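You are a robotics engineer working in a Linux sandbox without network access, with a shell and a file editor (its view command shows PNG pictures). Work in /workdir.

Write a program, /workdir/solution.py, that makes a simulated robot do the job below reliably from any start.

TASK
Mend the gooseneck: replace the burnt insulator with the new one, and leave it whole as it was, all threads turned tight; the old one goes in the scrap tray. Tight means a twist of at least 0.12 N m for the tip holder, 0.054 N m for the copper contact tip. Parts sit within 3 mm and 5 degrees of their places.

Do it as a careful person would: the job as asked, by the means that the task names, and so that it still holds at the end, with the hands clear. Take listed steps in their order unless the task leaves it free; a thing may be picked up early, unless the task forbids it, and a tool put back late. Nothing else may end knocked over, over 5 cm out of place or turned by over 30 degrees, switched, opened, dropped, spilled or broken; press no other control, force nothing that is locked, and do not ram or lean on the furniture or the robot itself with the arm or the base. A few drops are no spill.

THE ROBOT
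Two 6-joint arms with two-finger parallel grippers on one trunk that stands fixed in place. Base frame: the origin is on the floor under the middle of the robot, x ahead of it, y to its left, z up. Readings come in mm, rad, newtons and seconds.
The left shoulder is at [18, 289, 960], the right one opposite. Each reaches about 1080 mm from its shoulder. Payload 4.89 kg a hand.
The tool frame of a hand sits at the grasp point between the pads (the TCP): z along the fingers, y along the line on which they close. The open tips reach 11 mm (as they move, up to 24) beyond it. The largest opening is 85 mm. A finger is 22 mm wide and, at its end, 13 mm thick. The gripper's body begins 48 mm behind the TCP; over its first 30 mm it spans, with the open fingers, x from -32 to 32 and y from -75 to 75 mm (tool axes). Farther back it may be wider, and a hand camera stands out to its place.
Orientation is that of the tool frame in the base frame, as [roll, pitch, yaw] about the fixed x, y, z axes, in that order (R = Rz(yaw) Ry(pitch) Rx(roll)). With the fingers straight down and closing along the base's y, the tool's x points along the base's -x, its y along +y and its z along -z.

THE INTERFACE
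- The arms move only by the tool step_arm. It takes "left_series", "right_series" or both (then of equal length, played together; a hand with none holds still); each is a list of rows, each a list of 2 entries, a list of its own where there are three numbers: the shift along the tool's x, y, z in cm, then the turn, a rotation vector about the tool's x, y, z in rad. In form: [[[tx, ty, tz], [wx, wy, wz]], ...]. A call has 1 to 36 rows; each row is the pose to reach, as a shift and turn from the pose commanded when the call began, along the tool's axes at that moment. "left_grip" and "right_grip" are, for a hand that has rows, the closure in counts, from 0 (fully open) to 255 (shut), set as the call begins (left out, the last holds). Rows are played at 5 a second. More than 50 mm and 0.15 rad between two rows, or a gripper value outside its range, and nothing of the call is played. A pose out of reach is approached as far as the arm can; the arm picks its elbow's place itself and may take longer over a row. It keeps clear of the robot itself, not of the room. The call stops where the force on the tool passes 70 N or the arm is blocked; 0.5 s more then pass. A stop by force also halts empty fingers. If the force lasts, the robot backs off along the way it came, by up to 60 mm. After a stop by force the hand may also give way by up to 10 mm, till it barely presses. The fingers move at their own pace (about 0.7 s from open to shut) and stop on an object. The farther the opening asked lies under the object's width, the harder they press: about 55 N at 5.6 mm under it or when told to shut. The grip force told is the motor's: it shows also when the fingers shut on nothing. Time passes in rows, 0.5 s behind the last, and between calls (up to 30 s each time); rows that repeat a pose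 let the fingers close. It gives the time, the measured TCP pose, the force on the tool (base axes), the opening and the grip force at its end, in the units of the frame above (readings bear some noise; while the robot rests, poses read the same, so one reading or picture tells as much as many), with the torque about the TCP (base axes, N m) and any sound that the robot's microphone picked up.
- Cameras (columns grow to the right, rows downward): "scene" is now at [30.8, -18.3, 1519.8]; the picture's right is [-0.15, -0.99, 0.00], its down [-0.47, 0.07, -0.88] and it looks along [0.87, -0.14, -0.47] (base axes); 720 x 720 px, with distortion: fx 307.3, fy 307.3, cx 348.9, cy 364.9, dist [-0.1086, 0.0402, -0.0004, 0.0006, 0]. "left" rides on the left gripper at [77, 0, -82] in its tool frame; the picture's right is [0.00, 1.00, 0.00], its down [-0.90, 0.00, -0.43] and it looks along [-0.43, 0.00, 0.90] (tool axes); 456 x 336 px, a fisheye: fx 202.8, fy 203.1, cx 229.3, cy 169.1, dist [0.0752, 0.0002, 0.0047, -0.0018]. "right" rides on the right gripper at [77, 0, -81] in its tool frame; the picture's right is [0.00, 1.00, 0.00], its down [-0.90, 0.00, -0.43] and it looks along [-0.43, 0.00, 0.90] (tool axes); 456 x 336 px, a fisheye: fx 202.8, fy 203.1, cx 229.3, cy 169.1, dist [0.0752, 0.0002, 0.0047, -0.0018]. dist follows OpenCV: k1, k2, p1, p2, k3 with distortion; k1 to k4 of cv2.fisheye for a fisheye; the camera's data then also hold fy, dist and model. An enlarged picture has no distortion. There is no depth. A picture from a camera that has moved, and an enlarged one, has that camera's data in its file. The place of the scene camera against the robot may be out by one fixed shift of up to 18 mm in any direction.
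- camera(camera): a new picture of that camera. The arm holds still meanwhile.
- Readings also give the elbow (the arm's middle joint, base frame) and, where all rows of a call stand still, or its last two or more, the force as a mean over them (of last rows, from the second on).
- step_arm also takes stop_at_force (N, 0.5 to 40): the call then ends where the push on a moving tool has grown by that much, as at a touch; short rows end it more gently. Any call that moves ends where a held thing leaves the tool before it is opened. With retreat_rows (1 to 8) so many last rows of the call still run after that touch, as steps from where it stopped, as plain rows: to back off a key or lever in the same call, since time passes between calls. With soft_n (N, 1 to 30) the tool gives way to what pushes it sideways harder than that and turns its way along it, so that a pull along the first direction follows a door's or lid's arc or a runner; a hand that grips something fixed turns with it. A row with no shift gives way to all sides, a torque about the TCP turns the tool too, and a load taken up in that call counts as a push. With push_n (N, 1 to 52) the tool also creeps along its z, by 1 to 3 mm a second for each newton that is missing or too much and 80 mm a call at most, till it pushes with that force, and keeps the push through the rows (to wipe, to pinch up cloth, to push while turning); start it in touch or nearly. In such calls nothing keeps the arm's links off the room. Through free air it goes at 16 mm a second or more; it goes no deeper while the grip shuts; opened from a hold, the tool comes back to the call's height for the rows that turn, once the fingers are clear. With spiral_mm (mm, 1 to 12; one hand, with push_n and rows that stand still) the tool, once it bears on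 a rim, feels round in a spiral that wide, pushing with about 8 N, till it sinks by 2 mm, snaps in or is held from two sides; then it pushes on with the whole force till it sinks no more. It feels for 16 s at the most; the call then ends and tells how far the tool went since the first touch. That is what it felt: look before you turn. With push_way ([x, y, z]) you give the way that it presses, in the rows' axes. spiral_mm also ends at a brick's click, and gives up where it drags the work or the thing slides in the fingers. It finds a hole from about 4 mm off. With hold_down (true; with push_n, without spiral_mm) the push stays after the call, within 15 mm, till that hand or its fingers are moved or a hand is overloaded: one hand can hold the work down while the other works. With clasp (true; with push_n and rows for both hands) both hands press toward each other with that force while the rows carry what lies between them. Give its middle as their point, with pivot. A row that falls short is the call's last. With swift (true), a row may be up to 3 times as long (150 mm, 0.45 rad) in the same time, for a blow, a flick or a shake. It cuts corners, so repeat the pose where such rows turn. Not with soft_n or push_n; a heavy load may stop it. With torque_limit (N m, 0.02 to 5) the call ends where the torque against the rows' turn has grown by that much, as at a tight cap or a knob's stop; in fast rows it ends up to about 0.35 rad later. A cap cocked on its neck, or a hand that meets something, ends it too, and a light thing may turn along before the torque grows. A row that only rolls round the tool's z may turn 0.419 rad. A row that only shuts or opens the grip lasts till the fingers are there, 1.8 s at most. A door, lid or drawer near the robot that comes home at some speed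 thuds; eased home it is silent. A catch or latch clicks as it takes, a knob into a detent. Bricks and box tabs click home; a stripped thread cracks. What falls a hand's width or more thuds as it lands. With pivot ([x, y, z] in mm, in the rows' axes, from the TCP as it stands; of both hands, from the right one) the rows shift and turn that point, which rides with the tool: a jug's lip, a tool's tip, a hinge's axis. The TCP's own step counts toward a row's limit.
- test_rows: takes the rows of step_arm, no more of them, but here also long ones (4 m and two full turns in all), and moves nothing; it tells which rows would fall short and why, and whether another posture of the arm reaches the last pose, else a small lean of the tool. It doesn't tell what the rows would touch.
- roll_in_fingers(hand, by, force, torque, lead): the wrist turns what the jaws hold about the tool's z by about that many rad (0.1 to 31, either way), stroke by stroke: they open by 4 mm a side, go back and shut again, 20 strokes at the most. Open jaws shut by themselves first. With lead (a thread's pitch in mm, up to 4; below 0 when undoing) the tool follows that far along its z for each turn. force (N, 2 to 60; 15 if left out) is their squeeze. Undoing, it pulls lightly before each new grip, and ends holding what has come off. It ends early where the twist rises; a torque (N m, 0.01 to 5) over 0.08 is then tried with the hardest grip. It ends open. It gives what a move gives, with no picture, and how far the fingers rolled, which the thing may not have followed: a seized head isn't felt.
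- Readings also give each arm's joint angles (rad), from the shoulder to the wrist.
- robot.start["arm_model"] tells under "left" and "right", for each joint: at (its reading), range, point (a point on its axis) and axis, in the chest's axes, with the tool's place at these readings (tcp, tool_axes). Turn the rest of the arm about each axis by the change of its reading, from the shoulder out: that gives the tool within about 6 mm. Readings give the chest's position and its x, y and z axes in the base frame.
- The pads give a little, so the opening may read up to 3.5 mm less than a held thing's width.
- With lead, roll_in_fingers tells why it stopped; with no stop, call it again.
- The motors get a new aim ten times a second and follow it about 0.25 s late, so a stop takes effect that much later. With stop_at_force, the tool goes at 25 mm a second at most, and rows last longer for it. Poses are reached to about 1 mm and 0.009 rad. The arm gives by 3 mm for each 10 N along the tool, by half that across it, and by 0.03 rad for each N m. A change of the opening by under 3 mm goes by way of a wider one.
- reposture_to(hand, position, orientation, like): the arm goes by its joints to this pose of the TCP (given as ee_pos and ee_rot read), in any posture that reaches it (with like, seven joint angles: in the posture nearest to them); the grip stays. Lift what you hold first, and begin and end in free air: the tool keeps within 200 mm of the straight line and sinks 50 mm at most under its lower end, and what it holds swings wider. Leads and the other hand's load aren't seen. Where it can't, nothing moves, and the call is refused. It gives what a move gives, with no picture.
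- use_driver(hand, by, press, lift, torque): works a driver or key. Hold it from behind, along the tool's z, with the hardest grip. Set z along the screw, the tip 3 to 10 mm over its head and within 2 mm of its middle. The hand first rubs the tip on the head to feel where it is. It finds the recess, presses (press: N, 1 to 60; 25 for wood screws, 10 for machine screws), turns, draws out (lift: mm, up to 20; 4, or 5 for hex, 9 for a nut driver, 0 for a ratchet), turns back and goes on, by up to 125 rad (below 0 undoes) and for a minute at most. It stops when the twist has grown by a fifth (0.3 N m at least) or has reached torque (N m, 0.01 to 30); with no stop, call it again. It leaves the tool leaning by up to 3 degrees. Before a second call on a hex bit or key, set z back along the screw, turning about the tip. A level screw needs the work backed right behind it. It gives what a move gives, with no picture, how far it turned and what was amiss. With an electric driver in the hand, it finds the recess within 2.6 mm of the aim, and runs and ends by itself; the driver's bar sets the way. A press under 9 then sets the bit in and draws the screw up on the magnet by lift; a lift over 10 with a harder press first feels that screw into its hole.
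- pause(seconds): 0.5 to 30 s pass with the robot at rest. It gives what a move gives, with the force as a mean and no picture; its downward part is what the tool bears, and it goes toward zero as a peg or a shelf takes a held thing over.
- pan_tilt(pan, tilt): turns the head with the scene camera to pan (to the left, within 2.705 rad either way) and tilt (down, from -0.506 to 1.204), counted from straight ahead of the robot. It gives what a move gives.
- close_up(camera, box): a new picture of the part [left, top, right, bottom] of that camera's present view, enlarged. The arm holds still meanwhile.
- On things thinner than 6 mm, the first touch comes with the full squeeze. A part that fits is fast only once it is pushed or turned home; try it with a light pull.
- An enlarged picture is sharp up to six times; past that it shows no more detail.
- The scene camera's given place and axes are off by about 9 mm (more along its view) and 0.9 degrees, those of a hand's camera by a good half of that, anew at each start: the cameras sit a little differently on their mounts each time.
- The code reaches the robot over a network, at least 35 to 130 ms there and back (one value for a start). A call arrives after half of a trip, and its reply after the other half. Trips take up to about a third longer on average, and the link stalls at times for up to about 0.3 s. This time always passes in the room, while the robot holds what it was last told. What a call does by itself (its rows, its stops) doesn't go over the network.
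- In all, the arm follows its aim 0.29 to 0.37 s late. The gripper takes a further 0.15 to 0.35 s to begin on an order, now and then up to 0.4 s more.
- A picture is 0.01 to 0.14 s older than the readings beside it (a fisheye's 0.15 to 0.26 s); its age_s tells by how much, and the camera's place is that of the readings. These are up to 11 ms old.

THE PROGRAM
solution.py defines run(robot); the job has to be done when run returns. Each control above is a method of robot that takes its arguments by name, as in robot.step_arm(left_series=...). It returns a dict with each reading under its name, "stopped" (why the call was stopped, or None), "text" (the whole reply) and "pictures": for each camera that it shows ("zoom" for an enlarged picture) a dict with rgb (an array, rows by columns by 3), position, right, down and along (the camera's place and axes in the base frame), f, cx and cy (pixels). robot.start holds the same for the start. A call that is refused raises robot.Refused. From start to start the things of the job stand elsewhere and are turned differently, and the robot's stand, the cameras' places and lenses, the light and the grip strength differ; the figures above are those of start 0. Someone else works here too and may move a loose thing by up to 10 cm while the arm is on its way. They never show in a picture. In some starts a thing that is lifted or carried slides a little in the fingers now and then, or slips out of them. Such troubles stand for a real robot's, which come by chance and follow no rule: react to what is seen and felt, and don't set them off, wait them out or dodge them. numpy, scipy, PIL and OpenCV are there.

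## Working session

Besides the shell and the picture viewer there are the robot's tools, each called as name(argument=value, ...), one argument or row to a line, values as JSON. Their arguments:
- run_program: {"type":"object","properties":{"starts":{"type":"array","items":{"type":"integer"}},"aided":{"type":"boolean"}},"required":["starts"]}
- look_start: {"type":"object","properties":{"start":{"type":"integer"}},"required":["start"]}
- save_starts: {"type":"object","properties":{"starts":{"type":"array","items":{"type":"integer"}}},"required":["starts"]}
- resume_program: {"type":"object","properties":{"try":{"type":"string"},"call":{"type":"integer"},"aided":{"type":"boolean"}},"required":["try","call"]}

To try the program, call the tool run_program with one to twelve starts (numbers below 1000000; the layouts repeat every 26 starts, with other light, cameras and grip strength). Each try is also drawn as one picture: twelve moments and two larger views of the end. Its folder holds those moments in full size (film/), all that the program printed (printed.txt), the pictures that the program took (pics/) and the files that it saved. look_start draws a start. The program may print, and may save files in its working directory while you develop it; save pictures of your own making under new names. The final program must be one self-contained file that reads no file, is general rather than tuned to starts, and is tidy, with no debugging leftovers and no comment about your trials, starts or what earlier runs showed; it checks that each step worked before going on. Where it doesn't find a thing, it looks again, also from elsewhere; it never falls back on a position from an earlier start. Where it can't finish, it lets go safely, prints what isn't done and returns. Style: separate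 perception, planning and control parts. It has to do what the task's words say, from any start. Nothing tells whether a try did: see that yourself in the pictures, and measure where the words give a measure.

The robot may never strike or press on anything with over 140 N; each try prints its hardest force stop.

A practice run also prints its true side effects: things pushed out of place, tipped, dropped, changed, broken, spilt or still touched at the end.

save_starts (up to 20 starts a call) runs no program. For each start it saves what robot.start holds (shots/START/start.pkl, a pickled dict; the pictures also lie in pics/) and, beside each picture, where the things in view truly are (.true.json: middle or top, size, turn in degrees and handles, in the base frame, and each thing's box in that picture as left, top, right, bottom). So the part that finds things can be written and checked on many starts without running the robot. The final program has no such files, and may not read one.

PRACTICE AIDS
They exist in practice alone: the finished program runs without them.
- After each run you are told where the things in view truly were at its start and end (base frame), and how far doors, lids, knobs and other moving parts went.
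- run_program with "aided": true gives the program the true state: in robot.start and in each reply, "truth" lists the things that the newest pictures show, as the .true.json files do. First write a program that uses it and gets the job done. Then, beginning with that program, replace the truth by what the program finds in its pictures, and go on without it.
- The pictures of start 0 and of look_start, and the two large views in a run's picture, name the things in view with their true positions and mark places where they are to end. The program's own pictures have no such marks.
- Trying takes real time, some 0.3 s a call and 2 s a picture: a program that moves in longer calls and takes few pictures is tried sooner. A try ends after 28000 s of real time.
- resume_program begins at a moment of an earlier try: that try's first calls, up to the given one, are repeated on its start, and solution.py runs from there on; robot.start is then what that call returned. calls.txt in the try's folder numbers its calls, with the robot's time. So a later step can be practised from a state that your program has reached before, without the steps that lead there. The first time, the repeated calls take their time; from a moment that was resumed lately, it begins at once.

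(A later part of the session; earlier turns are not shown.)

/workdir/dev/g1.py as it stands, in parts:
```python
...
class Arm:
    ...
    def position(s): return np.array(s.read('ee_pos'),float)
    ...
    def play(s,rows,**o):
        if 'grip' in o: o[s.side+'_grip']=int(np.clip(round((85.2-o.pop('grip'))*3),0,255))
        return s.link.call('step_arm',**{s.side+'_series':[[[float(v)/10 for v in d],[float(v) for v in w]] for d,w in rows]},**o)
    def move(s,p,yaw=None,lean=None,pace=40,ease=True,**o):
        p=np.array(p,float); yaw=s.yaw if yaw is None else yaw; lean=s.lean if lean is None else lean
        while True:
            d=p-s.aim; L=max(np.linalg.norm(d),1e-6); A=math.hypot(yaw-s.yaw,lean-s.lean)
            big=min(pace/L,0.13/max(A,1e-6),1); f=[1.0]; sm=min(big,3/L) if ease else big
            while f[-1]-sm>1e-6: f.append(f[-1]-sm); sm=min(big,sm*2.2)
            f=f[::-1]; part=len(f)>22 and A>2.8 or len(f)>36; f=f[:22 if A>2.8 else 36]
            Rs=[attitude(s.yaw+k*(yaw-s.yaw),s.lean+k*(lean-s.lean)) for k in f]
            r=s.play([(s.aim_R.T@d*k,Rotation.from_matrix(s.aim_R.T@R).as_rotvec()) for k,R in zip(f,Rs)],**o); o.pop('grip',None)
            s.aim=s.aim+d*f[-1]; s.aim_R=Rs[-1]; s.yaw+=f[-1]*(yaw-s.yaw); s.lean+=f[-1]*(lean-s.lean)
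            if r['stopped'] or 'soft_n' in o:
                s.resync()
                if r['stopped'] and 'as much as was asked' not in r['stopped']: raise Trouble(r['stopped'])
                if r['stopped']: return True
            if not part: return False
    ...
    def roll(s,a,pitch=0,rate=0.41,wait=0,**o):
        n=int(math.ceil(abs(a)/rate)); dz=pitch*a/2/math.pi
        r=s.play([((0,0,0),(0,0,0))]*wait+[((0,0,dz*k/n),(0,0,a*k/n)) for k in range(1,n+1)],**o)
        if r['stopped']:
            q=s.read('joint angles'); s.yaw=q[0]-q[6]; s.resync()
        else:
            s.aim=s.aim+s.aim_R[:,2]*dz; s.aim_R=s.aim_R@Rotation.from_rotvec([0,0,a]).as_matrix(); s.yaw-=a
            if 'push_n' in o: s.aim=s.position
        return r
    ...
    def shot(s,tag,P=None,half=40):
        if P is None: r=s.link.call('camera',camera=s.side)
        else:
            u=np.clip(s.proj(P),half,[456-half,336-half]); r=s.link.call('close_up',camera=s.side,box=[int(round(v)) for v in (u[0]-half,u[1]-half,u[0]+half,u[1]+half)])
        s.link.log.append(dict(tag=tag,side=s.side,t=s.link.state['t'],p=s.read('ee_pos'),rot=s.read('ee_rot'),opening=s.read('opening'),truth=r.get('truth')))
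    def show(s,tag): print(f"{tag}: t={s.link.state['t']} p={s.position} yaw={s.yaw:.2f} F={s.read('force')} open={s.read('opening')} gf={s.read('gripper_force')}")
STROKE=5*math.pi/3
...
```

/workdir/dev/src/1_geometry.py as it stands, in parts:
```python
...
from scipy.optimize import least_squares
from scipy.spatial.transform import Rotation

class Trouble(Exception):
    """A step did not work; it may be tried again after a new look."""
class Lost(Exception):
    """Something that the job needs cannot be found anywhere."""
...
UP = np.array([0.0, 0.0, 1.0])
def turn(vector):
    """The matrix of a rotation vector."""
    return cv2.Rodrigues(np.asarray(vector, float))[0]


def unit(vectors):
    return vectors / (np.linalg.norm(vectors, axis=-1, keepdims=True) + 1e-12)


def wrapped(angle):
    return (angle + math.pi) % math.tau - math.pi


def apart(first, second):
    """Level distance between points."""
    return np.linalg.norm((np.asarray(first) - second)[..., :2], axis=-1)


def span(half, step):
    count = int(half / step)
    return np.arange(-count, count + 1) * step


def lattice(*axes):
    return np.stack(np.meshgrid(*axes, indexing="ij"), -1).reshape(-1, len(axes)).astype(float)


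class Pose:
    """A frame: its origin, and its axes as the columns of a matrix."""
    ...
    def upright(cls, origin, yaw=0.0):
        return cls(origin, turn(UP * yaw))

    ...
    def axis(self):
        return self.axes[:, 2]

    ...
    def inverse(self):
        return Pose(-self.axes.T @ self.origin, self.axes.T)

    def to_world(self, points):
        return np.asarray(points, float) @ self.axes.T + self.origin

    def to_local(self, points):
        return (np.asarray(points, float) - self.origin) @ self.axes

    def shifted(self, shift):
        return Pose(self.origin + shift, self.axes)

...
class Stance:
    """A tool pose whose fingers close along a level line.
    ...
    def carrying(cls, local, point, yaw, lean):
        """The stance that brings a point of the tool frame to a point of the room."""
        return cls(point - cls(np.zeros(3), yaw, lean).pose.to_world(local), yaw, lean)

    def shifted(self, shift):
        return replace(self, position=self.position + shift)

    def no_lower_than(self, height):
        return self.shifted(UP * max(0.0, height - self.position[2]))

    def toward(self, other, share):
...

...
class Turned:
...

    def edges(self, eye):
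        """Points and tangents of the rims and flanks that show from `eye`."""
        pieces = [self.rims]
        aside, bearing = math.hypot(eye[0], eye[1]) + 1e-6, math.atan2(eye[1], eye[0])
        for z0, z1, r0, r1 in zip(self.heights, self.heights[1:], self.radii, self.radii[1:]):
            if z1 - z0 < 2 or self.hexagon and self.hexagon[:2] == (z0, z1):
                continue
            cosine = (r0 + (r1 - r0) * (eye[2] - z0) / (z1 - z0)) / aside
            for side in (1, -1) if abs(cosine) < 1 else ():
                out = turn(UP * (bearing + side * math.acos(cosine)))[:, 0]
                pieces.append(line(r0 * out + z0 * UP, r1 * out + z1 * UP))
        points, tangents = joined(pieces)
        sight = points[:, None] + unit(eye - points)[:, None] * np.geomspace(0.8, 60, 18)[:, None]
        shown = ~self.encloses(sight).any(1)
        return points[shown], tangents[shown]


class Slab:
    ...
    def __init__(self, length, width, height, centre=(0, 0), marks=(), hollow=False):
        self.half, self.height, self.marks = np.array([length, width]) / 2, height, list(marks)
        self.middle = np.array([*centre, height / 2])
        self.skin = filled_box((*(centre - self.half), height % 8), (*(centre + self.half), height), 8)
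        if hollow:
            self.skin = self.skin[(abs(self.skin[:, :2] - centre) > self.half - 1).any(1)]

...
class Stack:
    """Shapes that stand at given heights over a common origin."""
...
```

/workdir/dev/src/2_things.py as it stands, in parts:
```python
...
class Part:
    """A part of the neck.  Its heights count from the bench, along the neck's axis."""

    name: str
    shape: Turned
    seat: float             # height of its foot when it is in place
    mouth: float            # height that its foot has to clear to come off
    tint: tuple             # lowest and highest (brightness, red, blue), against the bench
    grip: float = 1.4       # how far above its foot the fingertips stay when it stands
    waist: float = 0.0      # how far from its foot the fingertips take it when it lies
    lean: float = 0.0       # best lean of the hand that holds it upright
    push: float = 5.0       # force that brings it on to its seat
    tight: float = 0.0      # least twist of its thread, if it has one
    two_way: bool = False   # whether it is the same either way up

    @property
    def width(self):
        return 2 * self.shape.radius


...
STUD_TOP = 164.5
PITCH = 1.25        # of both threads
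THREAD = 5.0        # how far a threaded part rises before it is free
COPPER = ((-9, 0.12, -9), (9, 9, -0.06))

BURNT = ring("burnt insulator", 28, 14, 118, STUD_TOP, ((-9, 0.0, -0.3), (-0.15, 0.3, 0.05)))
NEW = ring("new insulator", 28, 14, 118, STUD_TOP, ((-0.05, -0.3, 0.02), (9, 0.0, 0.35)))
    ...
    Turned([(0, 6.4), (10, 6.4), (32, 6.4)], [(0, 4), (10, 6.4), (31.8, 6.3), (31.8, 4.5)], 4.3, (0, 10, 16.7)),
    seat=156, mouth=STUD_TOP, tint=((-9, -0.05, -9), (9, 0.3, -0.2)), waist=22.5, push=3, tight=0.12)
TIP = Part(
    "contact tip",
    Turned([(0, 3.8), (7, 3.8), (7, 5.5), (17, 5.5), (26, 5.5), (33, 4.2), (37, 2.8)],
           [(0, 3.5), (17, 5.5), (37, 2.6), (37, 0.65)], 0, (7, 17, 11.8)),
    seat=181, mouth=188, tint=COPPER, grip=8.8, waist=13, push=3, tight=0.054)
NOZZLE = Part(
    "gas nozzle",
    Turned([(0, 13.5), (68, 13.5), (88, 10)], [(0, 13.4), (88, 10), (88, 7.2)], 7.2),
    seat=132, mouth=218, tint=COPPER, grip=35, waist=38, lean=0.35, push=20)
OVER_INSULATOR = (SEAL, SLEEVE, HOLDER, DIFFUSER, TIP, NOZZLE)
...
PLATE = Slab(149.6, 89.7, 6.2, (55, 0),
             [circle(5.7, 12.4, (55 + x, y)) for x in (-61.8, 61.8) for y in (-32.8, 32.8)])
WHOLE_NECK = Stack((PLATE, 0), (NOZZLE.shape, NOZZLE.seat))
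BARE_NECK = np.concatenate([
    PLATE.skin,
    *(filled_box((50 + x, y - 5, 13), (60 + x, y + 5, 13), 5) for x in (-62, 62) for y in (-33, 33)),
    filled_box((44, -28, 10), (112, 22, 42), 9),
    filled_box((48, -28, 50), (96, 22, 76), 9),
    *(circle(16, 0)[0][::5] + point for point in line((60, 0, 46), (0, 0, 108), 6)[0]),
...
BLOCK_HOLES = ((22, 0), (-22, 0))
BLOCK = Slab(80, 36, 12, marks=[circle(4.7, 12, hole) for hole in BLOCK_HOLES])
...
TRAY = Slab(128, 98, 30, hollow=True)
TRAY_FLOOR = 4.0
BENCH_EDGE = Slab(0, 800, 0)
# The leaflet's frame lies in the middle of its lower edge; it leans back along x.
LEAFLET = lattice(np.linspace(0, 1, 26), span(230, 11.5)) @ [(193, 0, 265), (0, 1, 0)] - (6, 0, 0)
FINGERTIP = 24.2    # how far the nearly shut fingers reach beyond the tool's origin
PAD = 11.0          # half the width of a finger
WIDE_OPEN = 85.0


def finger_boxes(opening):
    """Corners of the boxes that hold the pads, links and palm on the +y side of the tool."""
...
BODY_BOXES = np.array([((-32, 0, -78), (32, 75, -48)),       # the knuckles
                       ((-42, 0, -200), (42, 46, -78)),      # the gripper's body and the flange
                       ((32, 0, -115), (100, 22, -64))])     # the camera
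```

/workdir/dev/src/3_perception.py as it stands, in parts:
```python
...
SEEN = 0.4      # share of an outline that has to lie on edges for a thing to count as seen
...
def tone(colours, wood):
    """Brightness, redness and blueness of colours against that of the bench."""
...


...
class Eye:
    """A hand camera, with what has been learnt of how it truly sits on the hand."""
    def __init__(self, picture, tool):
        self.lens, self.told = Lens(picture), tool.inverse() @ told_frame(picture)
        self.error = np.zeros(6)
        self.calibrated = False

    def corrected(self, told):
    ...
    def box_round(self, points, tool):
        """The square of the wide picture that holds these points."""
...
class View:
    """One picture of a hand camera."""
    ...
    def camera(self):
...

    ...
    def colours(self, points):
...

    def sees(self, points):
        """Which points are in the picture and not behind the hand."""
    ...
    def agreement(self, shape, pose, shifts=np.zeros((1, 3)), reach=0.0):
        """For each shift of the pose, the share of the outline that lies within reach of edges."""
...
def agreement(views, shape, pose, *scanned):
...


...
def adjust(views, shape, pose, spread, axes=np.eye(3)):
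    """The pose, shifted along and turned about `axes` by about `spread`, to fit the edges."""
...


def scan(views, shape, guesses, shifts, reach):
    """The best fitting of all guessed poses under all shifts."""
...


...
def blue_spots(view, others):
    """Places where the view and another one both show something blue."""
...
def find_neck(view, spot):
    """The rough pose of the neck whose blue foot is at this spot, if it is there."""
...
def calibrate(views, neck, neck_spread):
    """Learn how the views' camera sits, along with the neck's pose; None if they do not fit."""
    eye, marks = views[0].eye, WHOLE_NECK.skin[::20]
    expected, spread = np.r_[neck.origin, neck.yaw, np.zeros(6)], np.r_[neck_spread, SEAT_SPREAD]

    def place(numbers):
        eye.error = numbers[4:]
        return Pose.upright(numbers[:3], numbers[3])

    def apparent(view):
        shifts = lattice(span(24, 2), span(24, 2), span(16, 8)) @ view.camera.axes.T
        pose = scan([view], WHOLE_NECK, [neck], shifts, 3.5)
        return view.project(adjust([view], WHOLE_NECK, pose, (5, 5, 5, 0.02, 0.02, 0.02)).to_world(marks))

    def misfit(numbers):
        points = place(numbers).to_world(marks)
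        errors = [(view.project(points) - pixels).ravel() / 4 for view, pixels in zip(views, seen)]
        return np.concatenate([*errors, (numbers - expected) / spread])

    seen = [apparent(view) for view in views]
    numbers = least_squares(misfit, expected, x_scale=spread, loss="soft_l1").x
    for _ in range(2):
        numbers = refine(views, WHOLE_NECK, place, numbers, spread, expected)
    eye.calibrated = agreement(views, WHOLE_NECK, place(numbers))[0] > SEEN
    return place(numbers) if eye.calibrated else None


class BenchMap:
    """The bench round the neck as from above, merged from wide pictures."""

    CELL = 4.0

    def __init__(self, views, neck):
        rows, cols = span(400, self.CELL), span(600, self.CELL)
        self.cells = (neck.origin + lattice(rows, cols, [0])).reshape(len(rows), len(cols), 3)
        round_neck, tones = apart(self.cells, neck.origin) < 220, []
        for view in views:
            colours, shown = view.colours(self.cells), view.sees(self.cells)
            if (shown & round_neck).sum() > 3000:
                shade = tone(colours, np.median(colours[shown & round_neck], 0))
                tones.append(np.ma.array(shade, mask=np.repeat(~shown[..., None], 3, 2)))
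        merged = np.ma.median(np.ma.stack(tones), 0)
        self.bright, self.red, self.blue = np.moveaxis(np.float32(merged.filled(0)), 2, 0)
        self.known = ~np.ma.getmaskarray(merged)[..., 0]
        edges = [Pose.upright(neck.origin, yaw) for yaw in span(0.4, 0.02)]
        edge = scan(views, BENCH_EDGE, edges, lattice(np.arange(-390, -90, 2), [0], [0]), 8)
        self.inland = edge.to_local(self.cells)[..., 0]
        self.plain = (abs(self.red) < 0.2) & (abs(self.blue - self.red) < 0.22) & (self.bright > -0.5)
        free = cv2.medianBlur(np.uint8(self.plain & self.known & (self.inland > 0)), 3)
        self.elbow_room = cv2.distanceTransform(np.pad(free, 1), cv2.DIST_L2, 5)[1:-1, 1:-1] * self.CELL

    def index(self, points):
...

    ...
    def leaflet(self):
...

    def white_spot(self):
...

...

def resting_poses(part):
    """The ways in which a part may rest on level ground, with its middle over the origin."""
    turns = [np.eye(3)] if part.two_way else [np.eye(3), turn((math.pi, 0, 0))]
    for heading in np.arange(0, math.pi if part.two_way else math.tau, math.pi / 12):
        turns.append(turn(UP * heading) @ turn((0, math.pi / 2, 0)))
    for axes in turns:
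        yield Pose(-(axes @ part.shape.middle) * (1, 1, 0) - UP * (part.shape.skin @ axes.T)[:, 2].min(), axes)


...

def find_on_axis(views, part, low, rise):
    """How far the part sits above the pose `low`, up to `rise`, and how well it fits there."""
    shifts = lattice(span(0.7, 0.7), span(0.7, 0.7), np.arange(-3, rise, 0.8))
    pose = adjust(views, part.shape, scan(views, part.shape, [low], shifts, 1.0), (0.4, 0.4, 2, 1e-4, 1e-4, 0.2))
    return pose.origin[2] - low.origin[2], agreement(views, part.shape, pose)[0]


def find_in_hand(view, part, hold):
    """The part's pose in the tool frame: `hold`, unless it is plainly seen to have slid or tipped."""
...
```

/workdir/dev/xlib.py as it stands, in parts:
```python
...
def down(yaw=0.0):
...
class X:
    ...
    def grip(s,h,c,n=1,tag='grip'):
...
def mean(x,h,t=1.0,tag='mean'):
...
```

View /tmp/m.png

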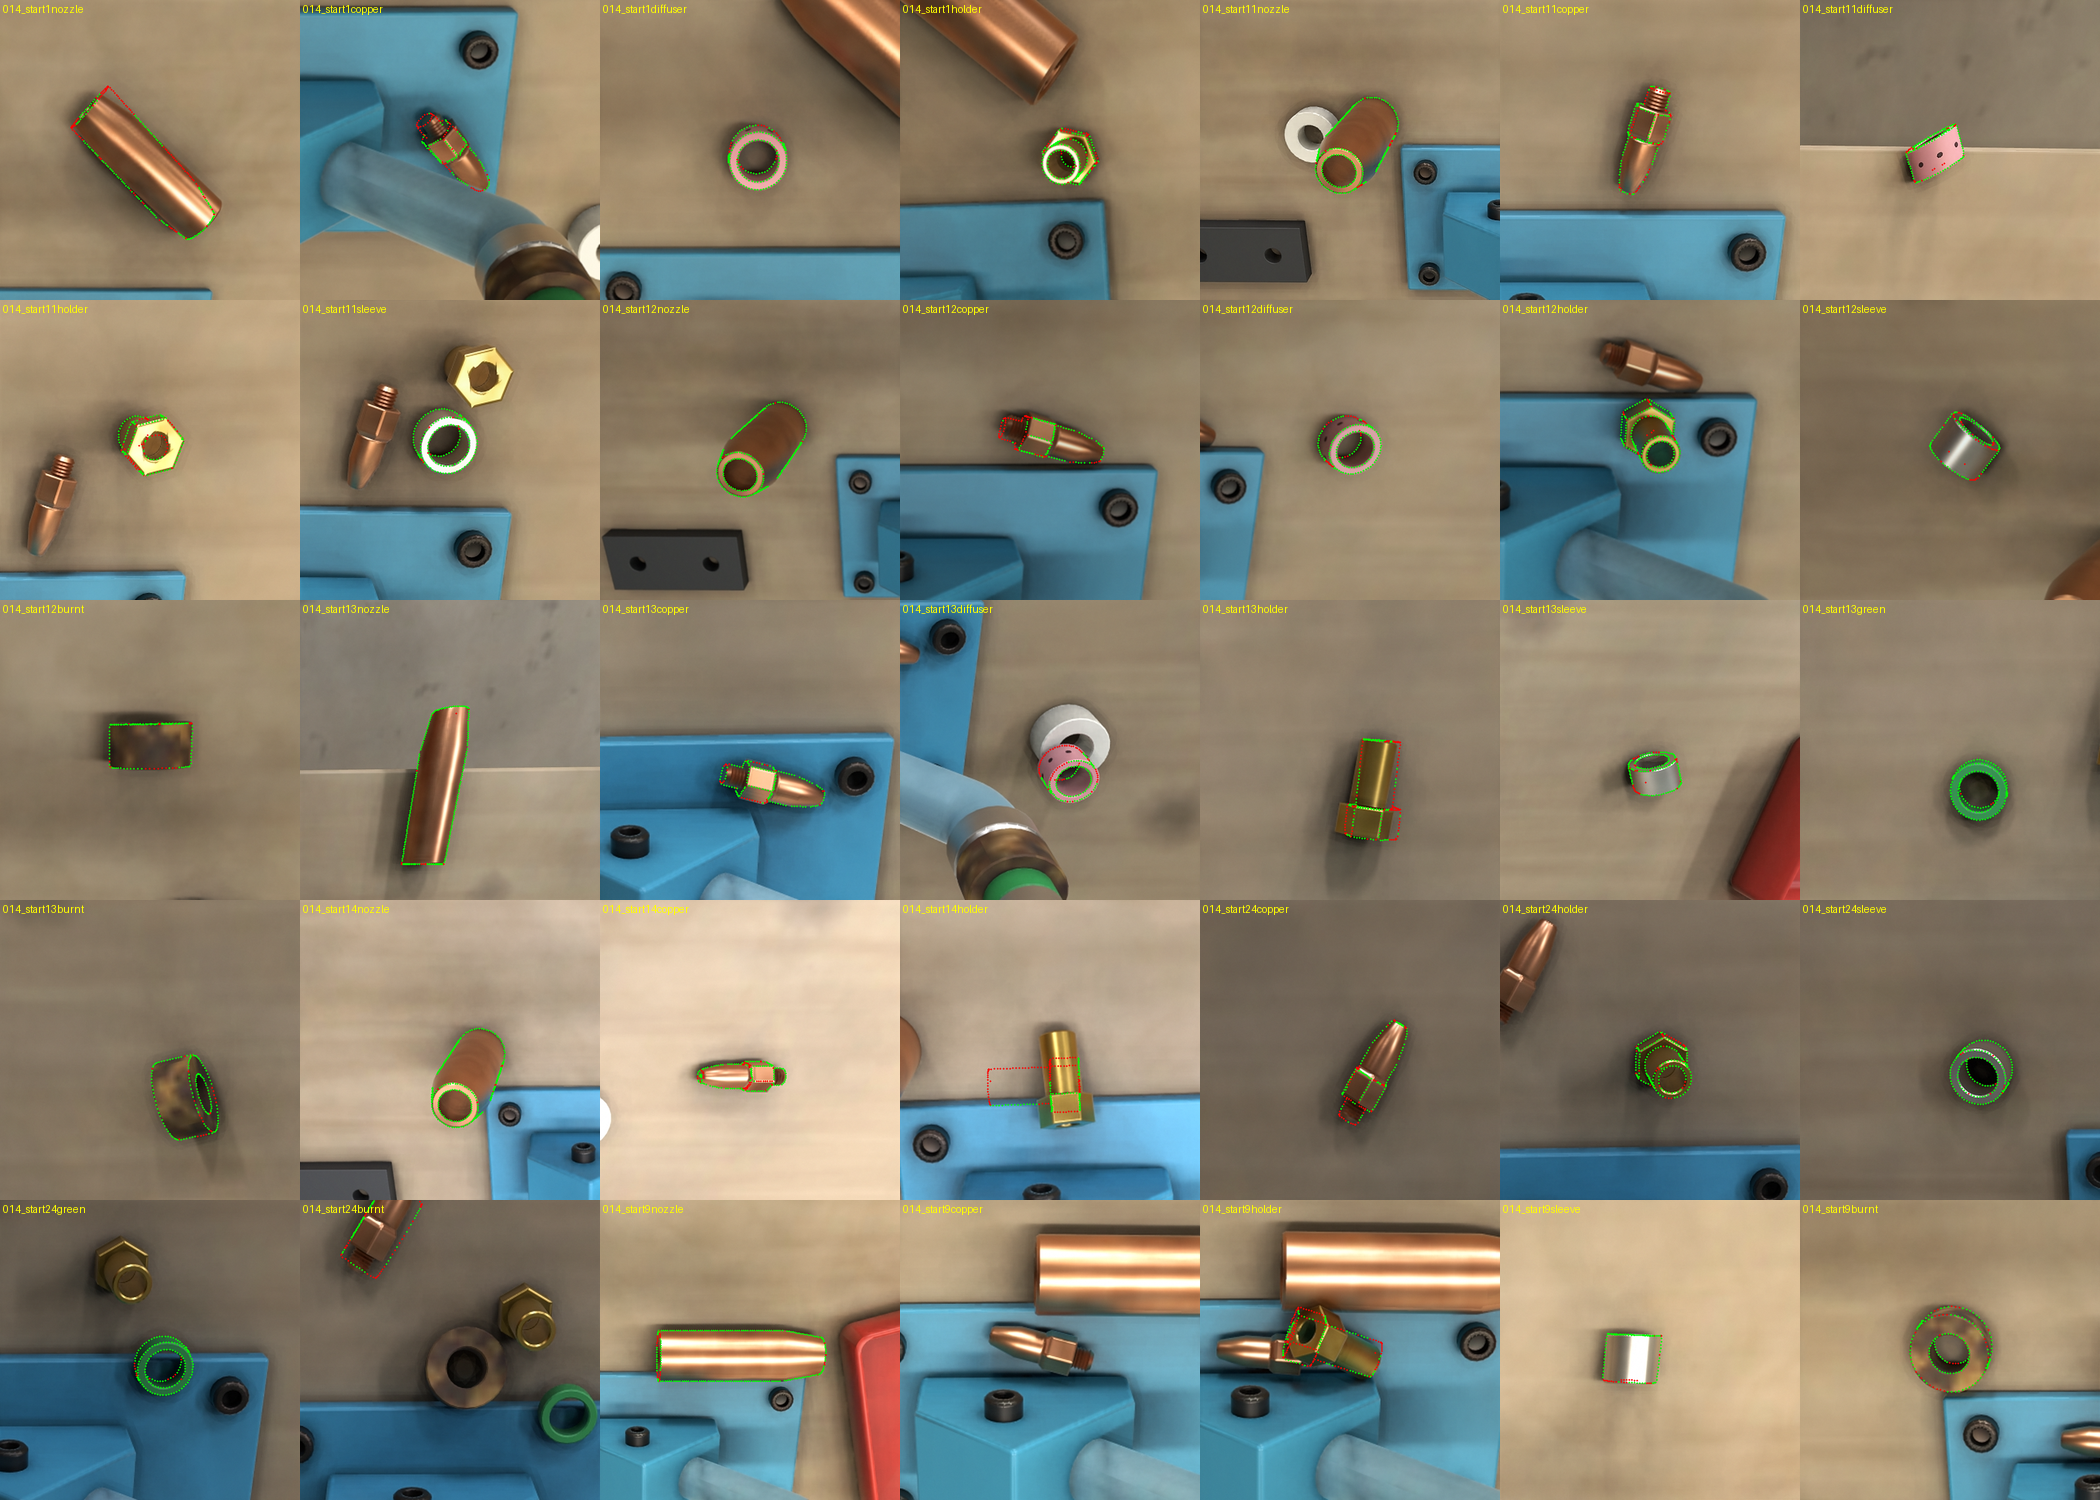

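```bash
cd /workdir; grep -H -E "screwed|pulled|fit nozzle|break" runs/013_*/printed.txt | cut -c6-220; python3 - <<'EOF'
import json,glob
o=[]
for k in range(26):
    T={}
    for f in glob.glob(f'shots/{k}/pics/*.true.json'):
        for t in json.load(open(f))['things']: T[t['name']]=t
    n=T.get('long nozzle',{}).get('centre'); w=T.get('new insulator',{}).get('centre'); s=T.get('neck scrap',{}).get('top')
    print(k,n and n[:2],w and [w[0]-n[0],w[1]-n[1]],s and [s[0]-n[0],s[1]-n[1]],end=' | ' if k%2==0 else '\n')
EOF
```

```text
013_start0/printed.txt:pulled: t=35.3 p=[ 890.6 -140.5 1029.1] yaw=-0.01 F=[0.1, 0.5, -1.4] open=27.4 gf=54.0
013_start0/printed.txt:break copper -0.073 12.3
013_start0/printed.txt:break holder -0.023 16.8
013_start0/printed.txt:screwed holder total 25.8 [-0.02, 0.08, 0.17, 0.19, 0.2] open 17.7 [890.0, -140.0, 912.0] -100.0 t 473.4
013_start0/printed.txt:screwed copper total 25.5 [0.13, 0.24, 0.22, 0.19, 0.2] open 14.3 [890.0, -140.0, 940.0] -45.0 t 612.2
013_start0/printed.txt:fit nozzle: dz=13.3 dxy=[-0.1 -0.1] dt=13 None [890.0, -140.0, 929.0] 0
013_start15/printed.txt:pulled: t=33.7 p=[ 790.4  -90.3 1030.5] yaw=-0.00 F=[-0.3, 0.1, -1.7] open=27.3 gf=41.3
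013_start15/printed.txt:break copper -0.082 12.3
013_start15/printed.txt:break holder 0.015 16.7
013_start16/printed.txt:pulled: t=36.1 p=[ 789.2  -39.1 1029.9] yaw=-0.00 F=[-0.5, -0.4, -1.5] open=26.9 gf=35.2
013_start18/printed.txt:pulled: t=35.5 p=[ 839.7 -190.4 1030. ] yaw=-0.00 F=[-0.5, -0.6, -1.9] open=27.4 gf=36.5
013_start18/printed.txt:break copper -0.088 12.3
013_start18/printed.txt:break holder -0.032 16.6
013_start18/printed.txt:screwed holder total 25.5 [-0.08, 0.14, 0.15, 0.16, 0.18] open 17.8 [840.0, -190.0, 912.0] -84.0 t 484.2
013_start18/printed.txt:screwed copper total 25.5 [0.13, 0.21, 0.21, 0.2, 0.18] open 14.1 [840.0, -190.0, 940.0] -44.0 t 614.4
013_start18/printed.txt:fit nozzle: dz=23.9 dxy=[1.7 1.1] dt=8 ): it sank and bears again, or is held fro [841.0, -189.0, 940.0] 1
013_start2/printed.txt:pulled: t=34.8 p=[ 790.1  -39.7 1030.2] yaw=-0.00 F=[-0.8, 0.5, -2.2] open=27.3 gf=33.2
013_start2/printed.txt:break copper -0.085 12.3
013_start2/printed.txt:break holder -0.0 16.9
013_start20/printed.txt:pulled: t=34.1 p=[ 790.6 -189.8 1029.3] yaw=-0.00 F=[0.0, -0.4, -1.9] open=27.3 gf=47.7
013_start20/printed.txt:break copper -0.062 12.3
013_start20/printed.txt:break holder -0.012 16.7
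013_start21/printed.txt:pulled: t=33.6 p=[ 840.9 -190.2 1029.9] yaw=-0.00 F=[0.3, -0.3, -1.4] open=27.3 gf=33.8
013_start21/printed.txt:break copper -0.085 12.3
013_start21/printed.txt:break holder 0.0 16.8
013_start23/printed.txt:pulled: t=33.6 p=[ 840.7  -90.1 1029.2] yaw=-0.00 F=[0.4, 0.3, -1.1] open=27.4 gf=37.5
013_start23/printed.txt:break copper -0.092 12.1
013_start23/printed.txt:break holder -0.003 16.9
013_start3/printed.txt:pulled: t=36.4 p=[ 889.5 -139.8 1029.3] yaw=-0.00 F=[-1.4, -0.8, -1.7] open=27.0 gf=47.8
013_start3/printed.txt:break copper -0.042 12.5
013_start3/printed.txt:break holder -0.002 16.8
013_start3/printed.txt:screwed holder total 25.8 [-0.09, 0.11, 0.18, 0.2, 0.23] open 17.5 [890.0, -140.0, 912.0] -102.0 t 497.1
013_start3/printed.txt:screwed copper total 25.2 [0.11, 0.2, 0.21, 0.2, 0.22] open 13.8 [890.0, -140.0, 940.0] -29.0 t 632.9
013_start3/printed.txt:fit nozzle: dz=12.6 dxy=[-0.1 -0.5] dt=23 None [890.0, -140.0, 928.0] 1
013_start5/printed.txt:pulled: t=34.6 p=[ 840.4 -139.8 1029.4] yaw=-0.00 F=[-0.6, -0.9, -1.3] open=27.2 gf=30.0
013_start5/printed.txt:break copper -0.057 12.4
013_start5/printed.txt:break holder -0.012 16.9
013_start5/printed.txt:screwed holder total 25.5 [-0.04, 0.11, 0.14, 0.14, 0.16] open 18.1 [840.0, -140.0, 912.0] -82.0 t 473.7
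013_start5/printed.txt:screwed copper total 25.2 [0.11, 0.15, 0.16, 0.17, 0.16] open 13.9 [840.0, -140.0, 940.0] -28.0 t 596.2
013_start5/printed.txt:fit nozzle: dz=12.9 dxy=[-0.4 -0.5] dt=13 None [839.0, -140.0, 929.0] 0
013_start7/printed.txt:pulled: t=36.3 p=[ 840.3 -140.7 1028.9] yaw=-0.00 F=[0.4, 0.3, -2.1] open=27.1 gf=45.5
013_start7/printed.txt:break copper -0.018 12.3
013_start7/printed.txt:break holder -0.012 17.0
013_start7/printed.txt:screwed holder total 25.5 [-0.06, 0.1, 0.13, 0.15, 0.2] open 17.2 [840.0, -140.0, 912.0] -86.0 t 477.6
013_start7/printed.txt:screwed copper total 25.3 [0.12, 0.19, 0.19, 0.2, 0.17] open 13.8 [840.0, -140.0, 940.0] -28.0 t 597.8
013_start7/printed.txt:fit nozzle: dz=12.5 dxy=[-0.5 -0.8] dt=15 None [839.0, -141.0, 929.0] 1
013_start8/printed.txt:pulled: t=34.9 p=[ 790.1 -140.2 1029.9] yaw=0.00 F=[-0.2, 0.1, -2.1] open=27.3 gf=40.9
013_start8/printed.txt:break copper -0.005 12.3
013_start8/printed.txt:break holder -0.038 16.8
013_start8/printed.txt:screwed holder total 25.5 [-0.07, 0.1, 0.13, 0.15, 0.21] open 17.4 [790.0, -140.0, 912.0] -88.0 t 461.3
013_start8/printed.txt:screwed copper total 25.2 [0.08, 0.21, 0.2, 0.19, 0.19] open 13.9 [790.0, -140.0, 940.0] -27.0 t 583.2
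013_start8/printed.txt:fit nozzle: dz=13.3 dxy=[0.1 0.1] dt=13 None [790.0, -140.0, 929.0] 0
0 [890.0, -140.0] [-97.0, -71.0] [0.0, 350.0] | 1 [790.0, -190.0] [50.0, 67.0] [0.0, 350.0]
2 [790.0, -40.0] [-31.0, -340.0] [0.0, 350.0] | 3 [890.0, -140.0] [-115.0, -115.0] [0.0, 350.0]
4 [790.0, -90.0] [2.0, 49.0] [0.0, 350.0] | 5 [840.0, -140.0] [-17.0, -319.0] [0.0, 350.0]
6 [890.0, -190.0] [-99.0, -27.0] [0.0, 350.0] | 7 [840.0, -140.0] [-105.0, -176.0] [0.0, 350.0]
8 [790.0, -140.0] [-158.0, -55.0] [0.0, 350.0] | 9 [790.0, -40.0] [10.0, -316.0] [-21.0, 98.0]
10 [840.0, -190.0] [46.0, 47.0] [0.0, 350.0] | 11 [840.0, -190.0] [-52.0, -177.0] [0.0, 350.0]
12 [790.0, -90.0] [81.0, -50.0] [0.0, 350.0] | 13 [840.0, -40.0] [16.0, 61.0] [0.0, 350.0]
14 [790.0, -140.0] [-17.0, 39.0] [0.0, 350.0] | 15 [790.0, -90.0] [-151.0, -109.0] [0.0, 350.0]
16 [790.0, -40.0] [-133.0, -81.0] [0.0, 350.0] | 17 [840.0, -40.0] [-91.0, -138.0] [0.0, 350.0]
18 [840.0, -190.0] [-72.0, -142.0] [0.0, 350.0] | 19 [890.0, -190.0] [109.0, -111.0] [0.0, 350.0]
20 [790.0, -190.0] [-144.0, -257.0] [0.0, 350.0] | 21 [840.0, -190.0] [-56.0, -232.0] [0.0, 350.0]
22 [840.0, -40.0] [-135.0, -107.0] [0.0, 350.0] | 23 [840.0, -90.0] [-39.0, -281.0] [0.0, 350.0]
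24 [790.0, -40.0] [-73.0, -256.0] [0.0, 350.0] | 25 [790.0, -140.0] [-129.0, -152.0] [0.0, 350.0]
```

```bash
cd /workdir/dev; python3 - <<'EOF'
p='src/3_perception.py'; s=open(p).read()
a=s.index('def resting_poses'); b=s.index('def find_on_axis')
s=s[:a]+'''def resting_poses(part, tilts):
    """The part at these tilts from upright, its middle over the origin and its lowest point level with it."""
    for tilt in tilts:
        headings = np.arange(0, math.tau, math.pi / 12 if math.sin(tilt) > 0.5 else math.pi / 4)
        for heading in headings if math.sin(tilt) > 0.01 else [0]:
            axes = turn(UP * heading) @ turn((0, tilt, 0))
            if not part.two_way or axes[2, 2] + 1e-3 * math.sin(heading + 0.01) > 0:
                middle, lowest = axes @ part.shape.middle, (part.shape.skin @ axes.T)[:, 2].min()
                yield Pose((-middle[0], -middle[1], -lowest), axes)


def candidates(views, part, ground, tilts):
    """Rough poses in which the part may rest on some of the ground points, the likeliest first."""
    ground, found = ground[views[0].sees(ground + UP * part.shape.radius)], []
    if len(ground) == 0:
        return []
    centre = ground.mean(0)
    for rest in resting_poses(part, tilts):
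        scores = agreement(views, part.shape, rest.shifted(centre), ground - centre, 2.5)
        for _ in range(2):
            found.append((scores.max(), rest.shifted(ground[scores.argmax()])))
            scores[apart(ground, ground[scores.argmax()]) < part.width] = 0
    return [pose for _, pose in sorted(found, key=lambda entry: -entry[0])]


def has_tint(view, part, pose, wood):
    """Whether the picture has the part's colour where the part would be."""
    points = pose.to_world(part.shape.middle + 0.8 * (part.shape.skin - part.shape.middle))
    points = points[view.sees(points)]
    if len(points) < 10:
        return False
    shade = tone(view.colours(points), wood)
    tint = (np.percentile(shade[:, 0], 70), *np.median(shade[:, 1:], 0))
    return bool(np.all(np.greater(tint, part.tint[0]) & np.less(tint, part.tint[1])))


def find_near(views, part, guess, distance):
    """The pose of a resting part within some distance of a guess, and how well it fits."""
    side, flat = span(distance, 0.8), abs(guess.axis[2]) > 0.999
    pose = scan(views, part.shape, [guess], lattice(side, side, [0]), 1.2)
    height, tilt = 3.0 if len(views) > 1 else 0.2, 1e-4 if flat else 0.1
    for _ in range(1 if flat else 2):
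        pose = adjust(views, part.shape, pose, (2, 2, height, tilt, tilt, 0.2))
    if not flat and abs(pose.axis[2]) > 0.995:
        level = turn(np.cross(pose.axis, UP * np.sign(pose.axis[2]))) @ pose.axes
        return find_near(views, part, Pose(pose.origin, level), 2)
    return pose, agreement(views, part.shape, pose)[0]


def best_fit(views, part, guesses):
    """The best pose that any of the first few guesses leads to, and how well it fits."""
    fits = [find_near(views, part, guess, 2.5) for guess in guesses[:6]]
    return max(fits, key=lambda fit: fit[1], default=(None, 0.0))


'''+s[b:]
s=s.replace("        edge = scan(views, BENCH_EDGE,","        edge = scan(views[:2], BENCH_EDGE,")
s=s.replace("        self.calibrated = False\n","")
s=s.replace('''    eye.calibrated = agreement(views, WHOLE_NECK, place(numbers))[0] > SEEN
    return place(numbers) if eye.calibrated else None
''','''    neck = place(numbers)
    return neck if agreement(views, WHOLE_NECK, neck)[0] > SEEN else None
''')
s=s.replace('''    pose = adjust(views, part.shape, scan(views, part.shape, [low], shifts, 1.0), (0.4, 0.4, 2, 1e-4, 1e-4, 0.2))
''','''    pose = scan(views, part.shape, [low], shifts, 1.0)
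    pose = adjust(views, part.shape, pose, (0.4, 0.4, 2, 1e-4, 1e-4, 0.2))
''')
open(p,'w').write(s)
p='src/2_things.py'; s=open(p).read()
s=s.replace("COPPER = ((-9, 0.12, -9), (9, 9, -0.06))","COPPER = ((-1.3, -0.05, -9), (9, 9, 0.08))")
s=s.replace("grip=8.8, waist=13, push=3, tight=0.054)","grip=8.8, waist=15, push=3, tight=0.054)")
s=s.replace("    two_way: bool = False ","    flats: float = 0.0      # how its spanner flats are turned on the untouched neck\n    two_way: bool = False ")
s=s.replace("seat=156, mouth=STUD_TOP, tint=((-9, -0.05, -9), (9, 0.3, -0.2)), waist=22.5, push=3, tight=0.12)","seat=156, mouth=STUD_TOP, tint=((-9, -0.15, -9), (9, 0.3, -0.1)), waist=22.5, push=3, tight=0.12,\n    flats=math.pi / 6)")
s=s.replace("WHOLE_NECK = Stack(","PLATE_TOP = 8.0\nWHOLE_NECK = Stack(")
s=s.replace("TRAY_FLOOR = 4.0\n","TRAY_FLOOR = 4.0\n")
open(p,'w').write(s)
p='src/1_geometry.py'; s=open(p).read()
s=s.replace('''    def edges(self, eye):
        corners = self.middle[:2]''','''    def covers(self, points, margin=0.0):
        return (abs(points[..., :2] - self.middle[:2]) < self.half + margin).all(-1)

    def edges(self, eye):
        corners = self.middle[:2]''')
s=s.replace("self.skin = self.skin[(abs(self.skin[:, :2] - centre) > self.half - 1).any(1)]","self.skin = self.skin[~self.covers(self.skin, -1)]")
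open(p,'w').write(s)
EOF
cat > src/4_planning.py <<'EOF'
# ----------------------------------------------------------------------------
# Planning
# ----------------------------------------------------------------------------

HOVER = 45.0        # height over the bench at which the hand passes small things
WRIST_ROLL = 2.9    # how far the wrist may roll either way
FLAT = math.pi / 3  # from one spanner flat to the next
LEANS = np.arange(-16, 10) * 0.07   # less far towards the camera, which would meet the bench


class Room:
    """What is known of the bench and of where each thing is."""

    def __init__(self):
        self.neck = self.map = self.leaflet = None
        self.fixtures = {}      # the poses of the block and the tray, by their shapes
        self.places = {}        # the poses of the parts

    def set_neck(self, neck):
        self.neck = neck
        self.places.update({part: self.seat(part) for part in (BURNT, *OVER_INSULATOR)})

    def seat(self, part, rise=0.0):
        return self.neck.shifted(UP * (part.seat + rise))

    def rise(self, part, pose):
        """How far above its seat the part is when in that pose."""
        return pose.origin[2] - self.seat(part).origin[2]

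    def on_neck(self, part):
        pose = self.places.get(part)
        return (pose is not None and apart(pose.origin, self.neck.origin) < 6
                and -10 < self.rise(part, pose) < part.mouth - part.seat + 1)

    def in_tray(self, part):
        middle = self.fixtures[TRAY].to_local(self.places[part].to_world(part.shape.middle))
        return TRAY.covers(middle, -10) and middle[2] < TRAY.height

    def grounded(self, points):
        """The points, dropped on to what is under them."""
        points = np.array(points, float)
        points[..., 2] = self.neck.origin[2]
        poses = {PLATE: self.neck, **self.fixtures}
        for shape, height in ((PLATE, PLATE_TOP), (BLOCK, BLOCK.height), (TRAY, TRAY_FLOOR)):
            if shape in poses:
                points[..., 2] += height * shape.covers(poses[shape].to_local(points))
        return points

    def other_parts(self, part):
        """Points on the surfaces of all parts that are off the neck, but this one."""
        skins = [pose.to_world(other.shape.skin) for other, pose in self.places.items()
                 if other is not part and not self.on_neck(other)]
        return np.concatenate([np.zeros((0, 3)), *skins])

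    def obstacles(self, without=None):
        """Points on the surfaces of everything that stands on the bench."""
        clouds = [self.neck.to_world(BARE_NECK)]
        clouds += [pose.to_world(shape.skin) for shape, pose in self.fixtures.items()]
        clouds += [pose.to_world(part.shape.skin) for part, pose in self.places.items() if part is not without]
        clouds += [self.leaflet.to_world(LEAFLET)] if self.leaflet else []
        return np.concatenate(clouds)

    def open_ground(self, part, points):
        """Those of the points, grounded, where the part could have come to rest."""
        points = self.grounded(points)
        possible = self.map.inland[self.map.index(points)] > -4
        if self.leaflet:
            behind, along, _ = self.leaflet.to_local(points).T
            possible &= (behind < 5) | (abs(along) > 230)
        return points[possible & (distances(points, self.other_parts(part)) > 4)]

    def free_spots(self, part):
        """Spots with room round them to stand the part on, those near the neck first."""
        spots = self.open_ground(part, self.map.cells[::3, ::3][self.map.elbow_room[::3, ::3] > 40])
        for other, pose in self.places.items():
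            if other is not part and not self.on_neck(other):
                spots = spots[apart(spots, pose.to_world(other.shape.middle)) > (125 if NOZZLE in (part, other) else 65)]
        near_edge = np.maximum(0, 120 - self.map.inland[self.map.index(spots)])
        return spots[np.argsort(apart(spots, self.neck.origin) + 3 * near_edge)]

    def search_spots(self, around):
        """Spots that cover the bench, each with a turn of the hand to look from; the nearest first."""
        spots = self.neck.origin + lattice(np.arange(-110, 260, 170), span(520, 170), [0])
        looks = [(spot, side) for spot in (self.grounded(around), *spots) for side in (0.0, 1.8, -1.8)]
        return sorted(looks, key=lambda look: apart(look[0], around) + 140 * abs(look[1]) + 100 * (look[1] < 0))


def distances(points, cloud):
    """The level distance from each point to the nearest point of a cloud."""
    return KDTree(cloud[:, :2]).query(points[:, :2])[0] if len(cloud) else np.full(len(points), np.inf)


@dataclass(frozen=True)
class Load:
    """A part in the fingers."""

    part: Part
    hold: Pose          # its pose in the tool frame
    square: bool        # whether it was taken standing, so that the fingers are clear of its foot

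    @property
    def standing_lean(self):
        """The lean of the hand at which the part is upright."""
        return math.atan2(-self.hold.axis[0], -self.hold.axis[2])

    @property
    def resting_lean(self):
        """The lean at which it is put down: upright, or on its side if it is held upside down."""
        lean = self.standing_lean
        return lean if abs(lean) < 1.9 else lean - math.copysign(math.pi / 2, lean)

    def standing(self, foot, yaw):
        return Stance.carrying(self.hold.origin, foot, yaw, self.standing_lean)

    def resting(self, spot, yaw):
        """The stance at which the part or a fingertip touches the ground at that spot."""
        stance = Stance.carrying(self.hold.to_world(self.part.shape.middle), spot, yaw, self.resting_lean)
        points = [*self.hold.to_world(self.part.shape.skin), (PAD, 0, FINGERTIP), (-PAD, 0, FINGERTIP)]
        return stance.shifted(UP * (spot[2] - stance.pose.to_world(points)[:, 2].min()))


@dataclass(frozen=True)
class Grasp:
    hover: Stance
    stance: Stance
    opening: float
    load: Load


def lift_over(part):
    """How far the hand rises from a part on the bench to be clear of it."""
    return max(HOVER, part.shape.length - part.grip + 14)


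def gripping(part, pose, yaw, lean, ground):
    """The stance that takes a part in that pose, and the load that it makes."""
    standing = pose.axis[2] > 0.75
    corner = PAD * abs(math.sin(lean))
    point = pose.to_world(UP * (part.grip + corner)) if standing else pose.to_world(UP * part.waist) - 5 * UP
    point[2] = max(point[2], ground + corner + 1.2)
    stance = Stance.carrying(UP * FINGERTIP, point, yaw, lean)
    return stance, Load(part, stance.pose.inverse() @ pose, pose.axis[2] > 0.995)


class Planner:
    """Chooses stances and routes for one arm."""

    TO_WRIST, WRIST_LINK, SIDE_STEP, WRIST_RADIUS, STRETCH = 242.0, 100.0, 134.0, 62.0, 814.0

    def __init__(self, room, shoulder):
        self.room, self.shoulder = room, shoulder
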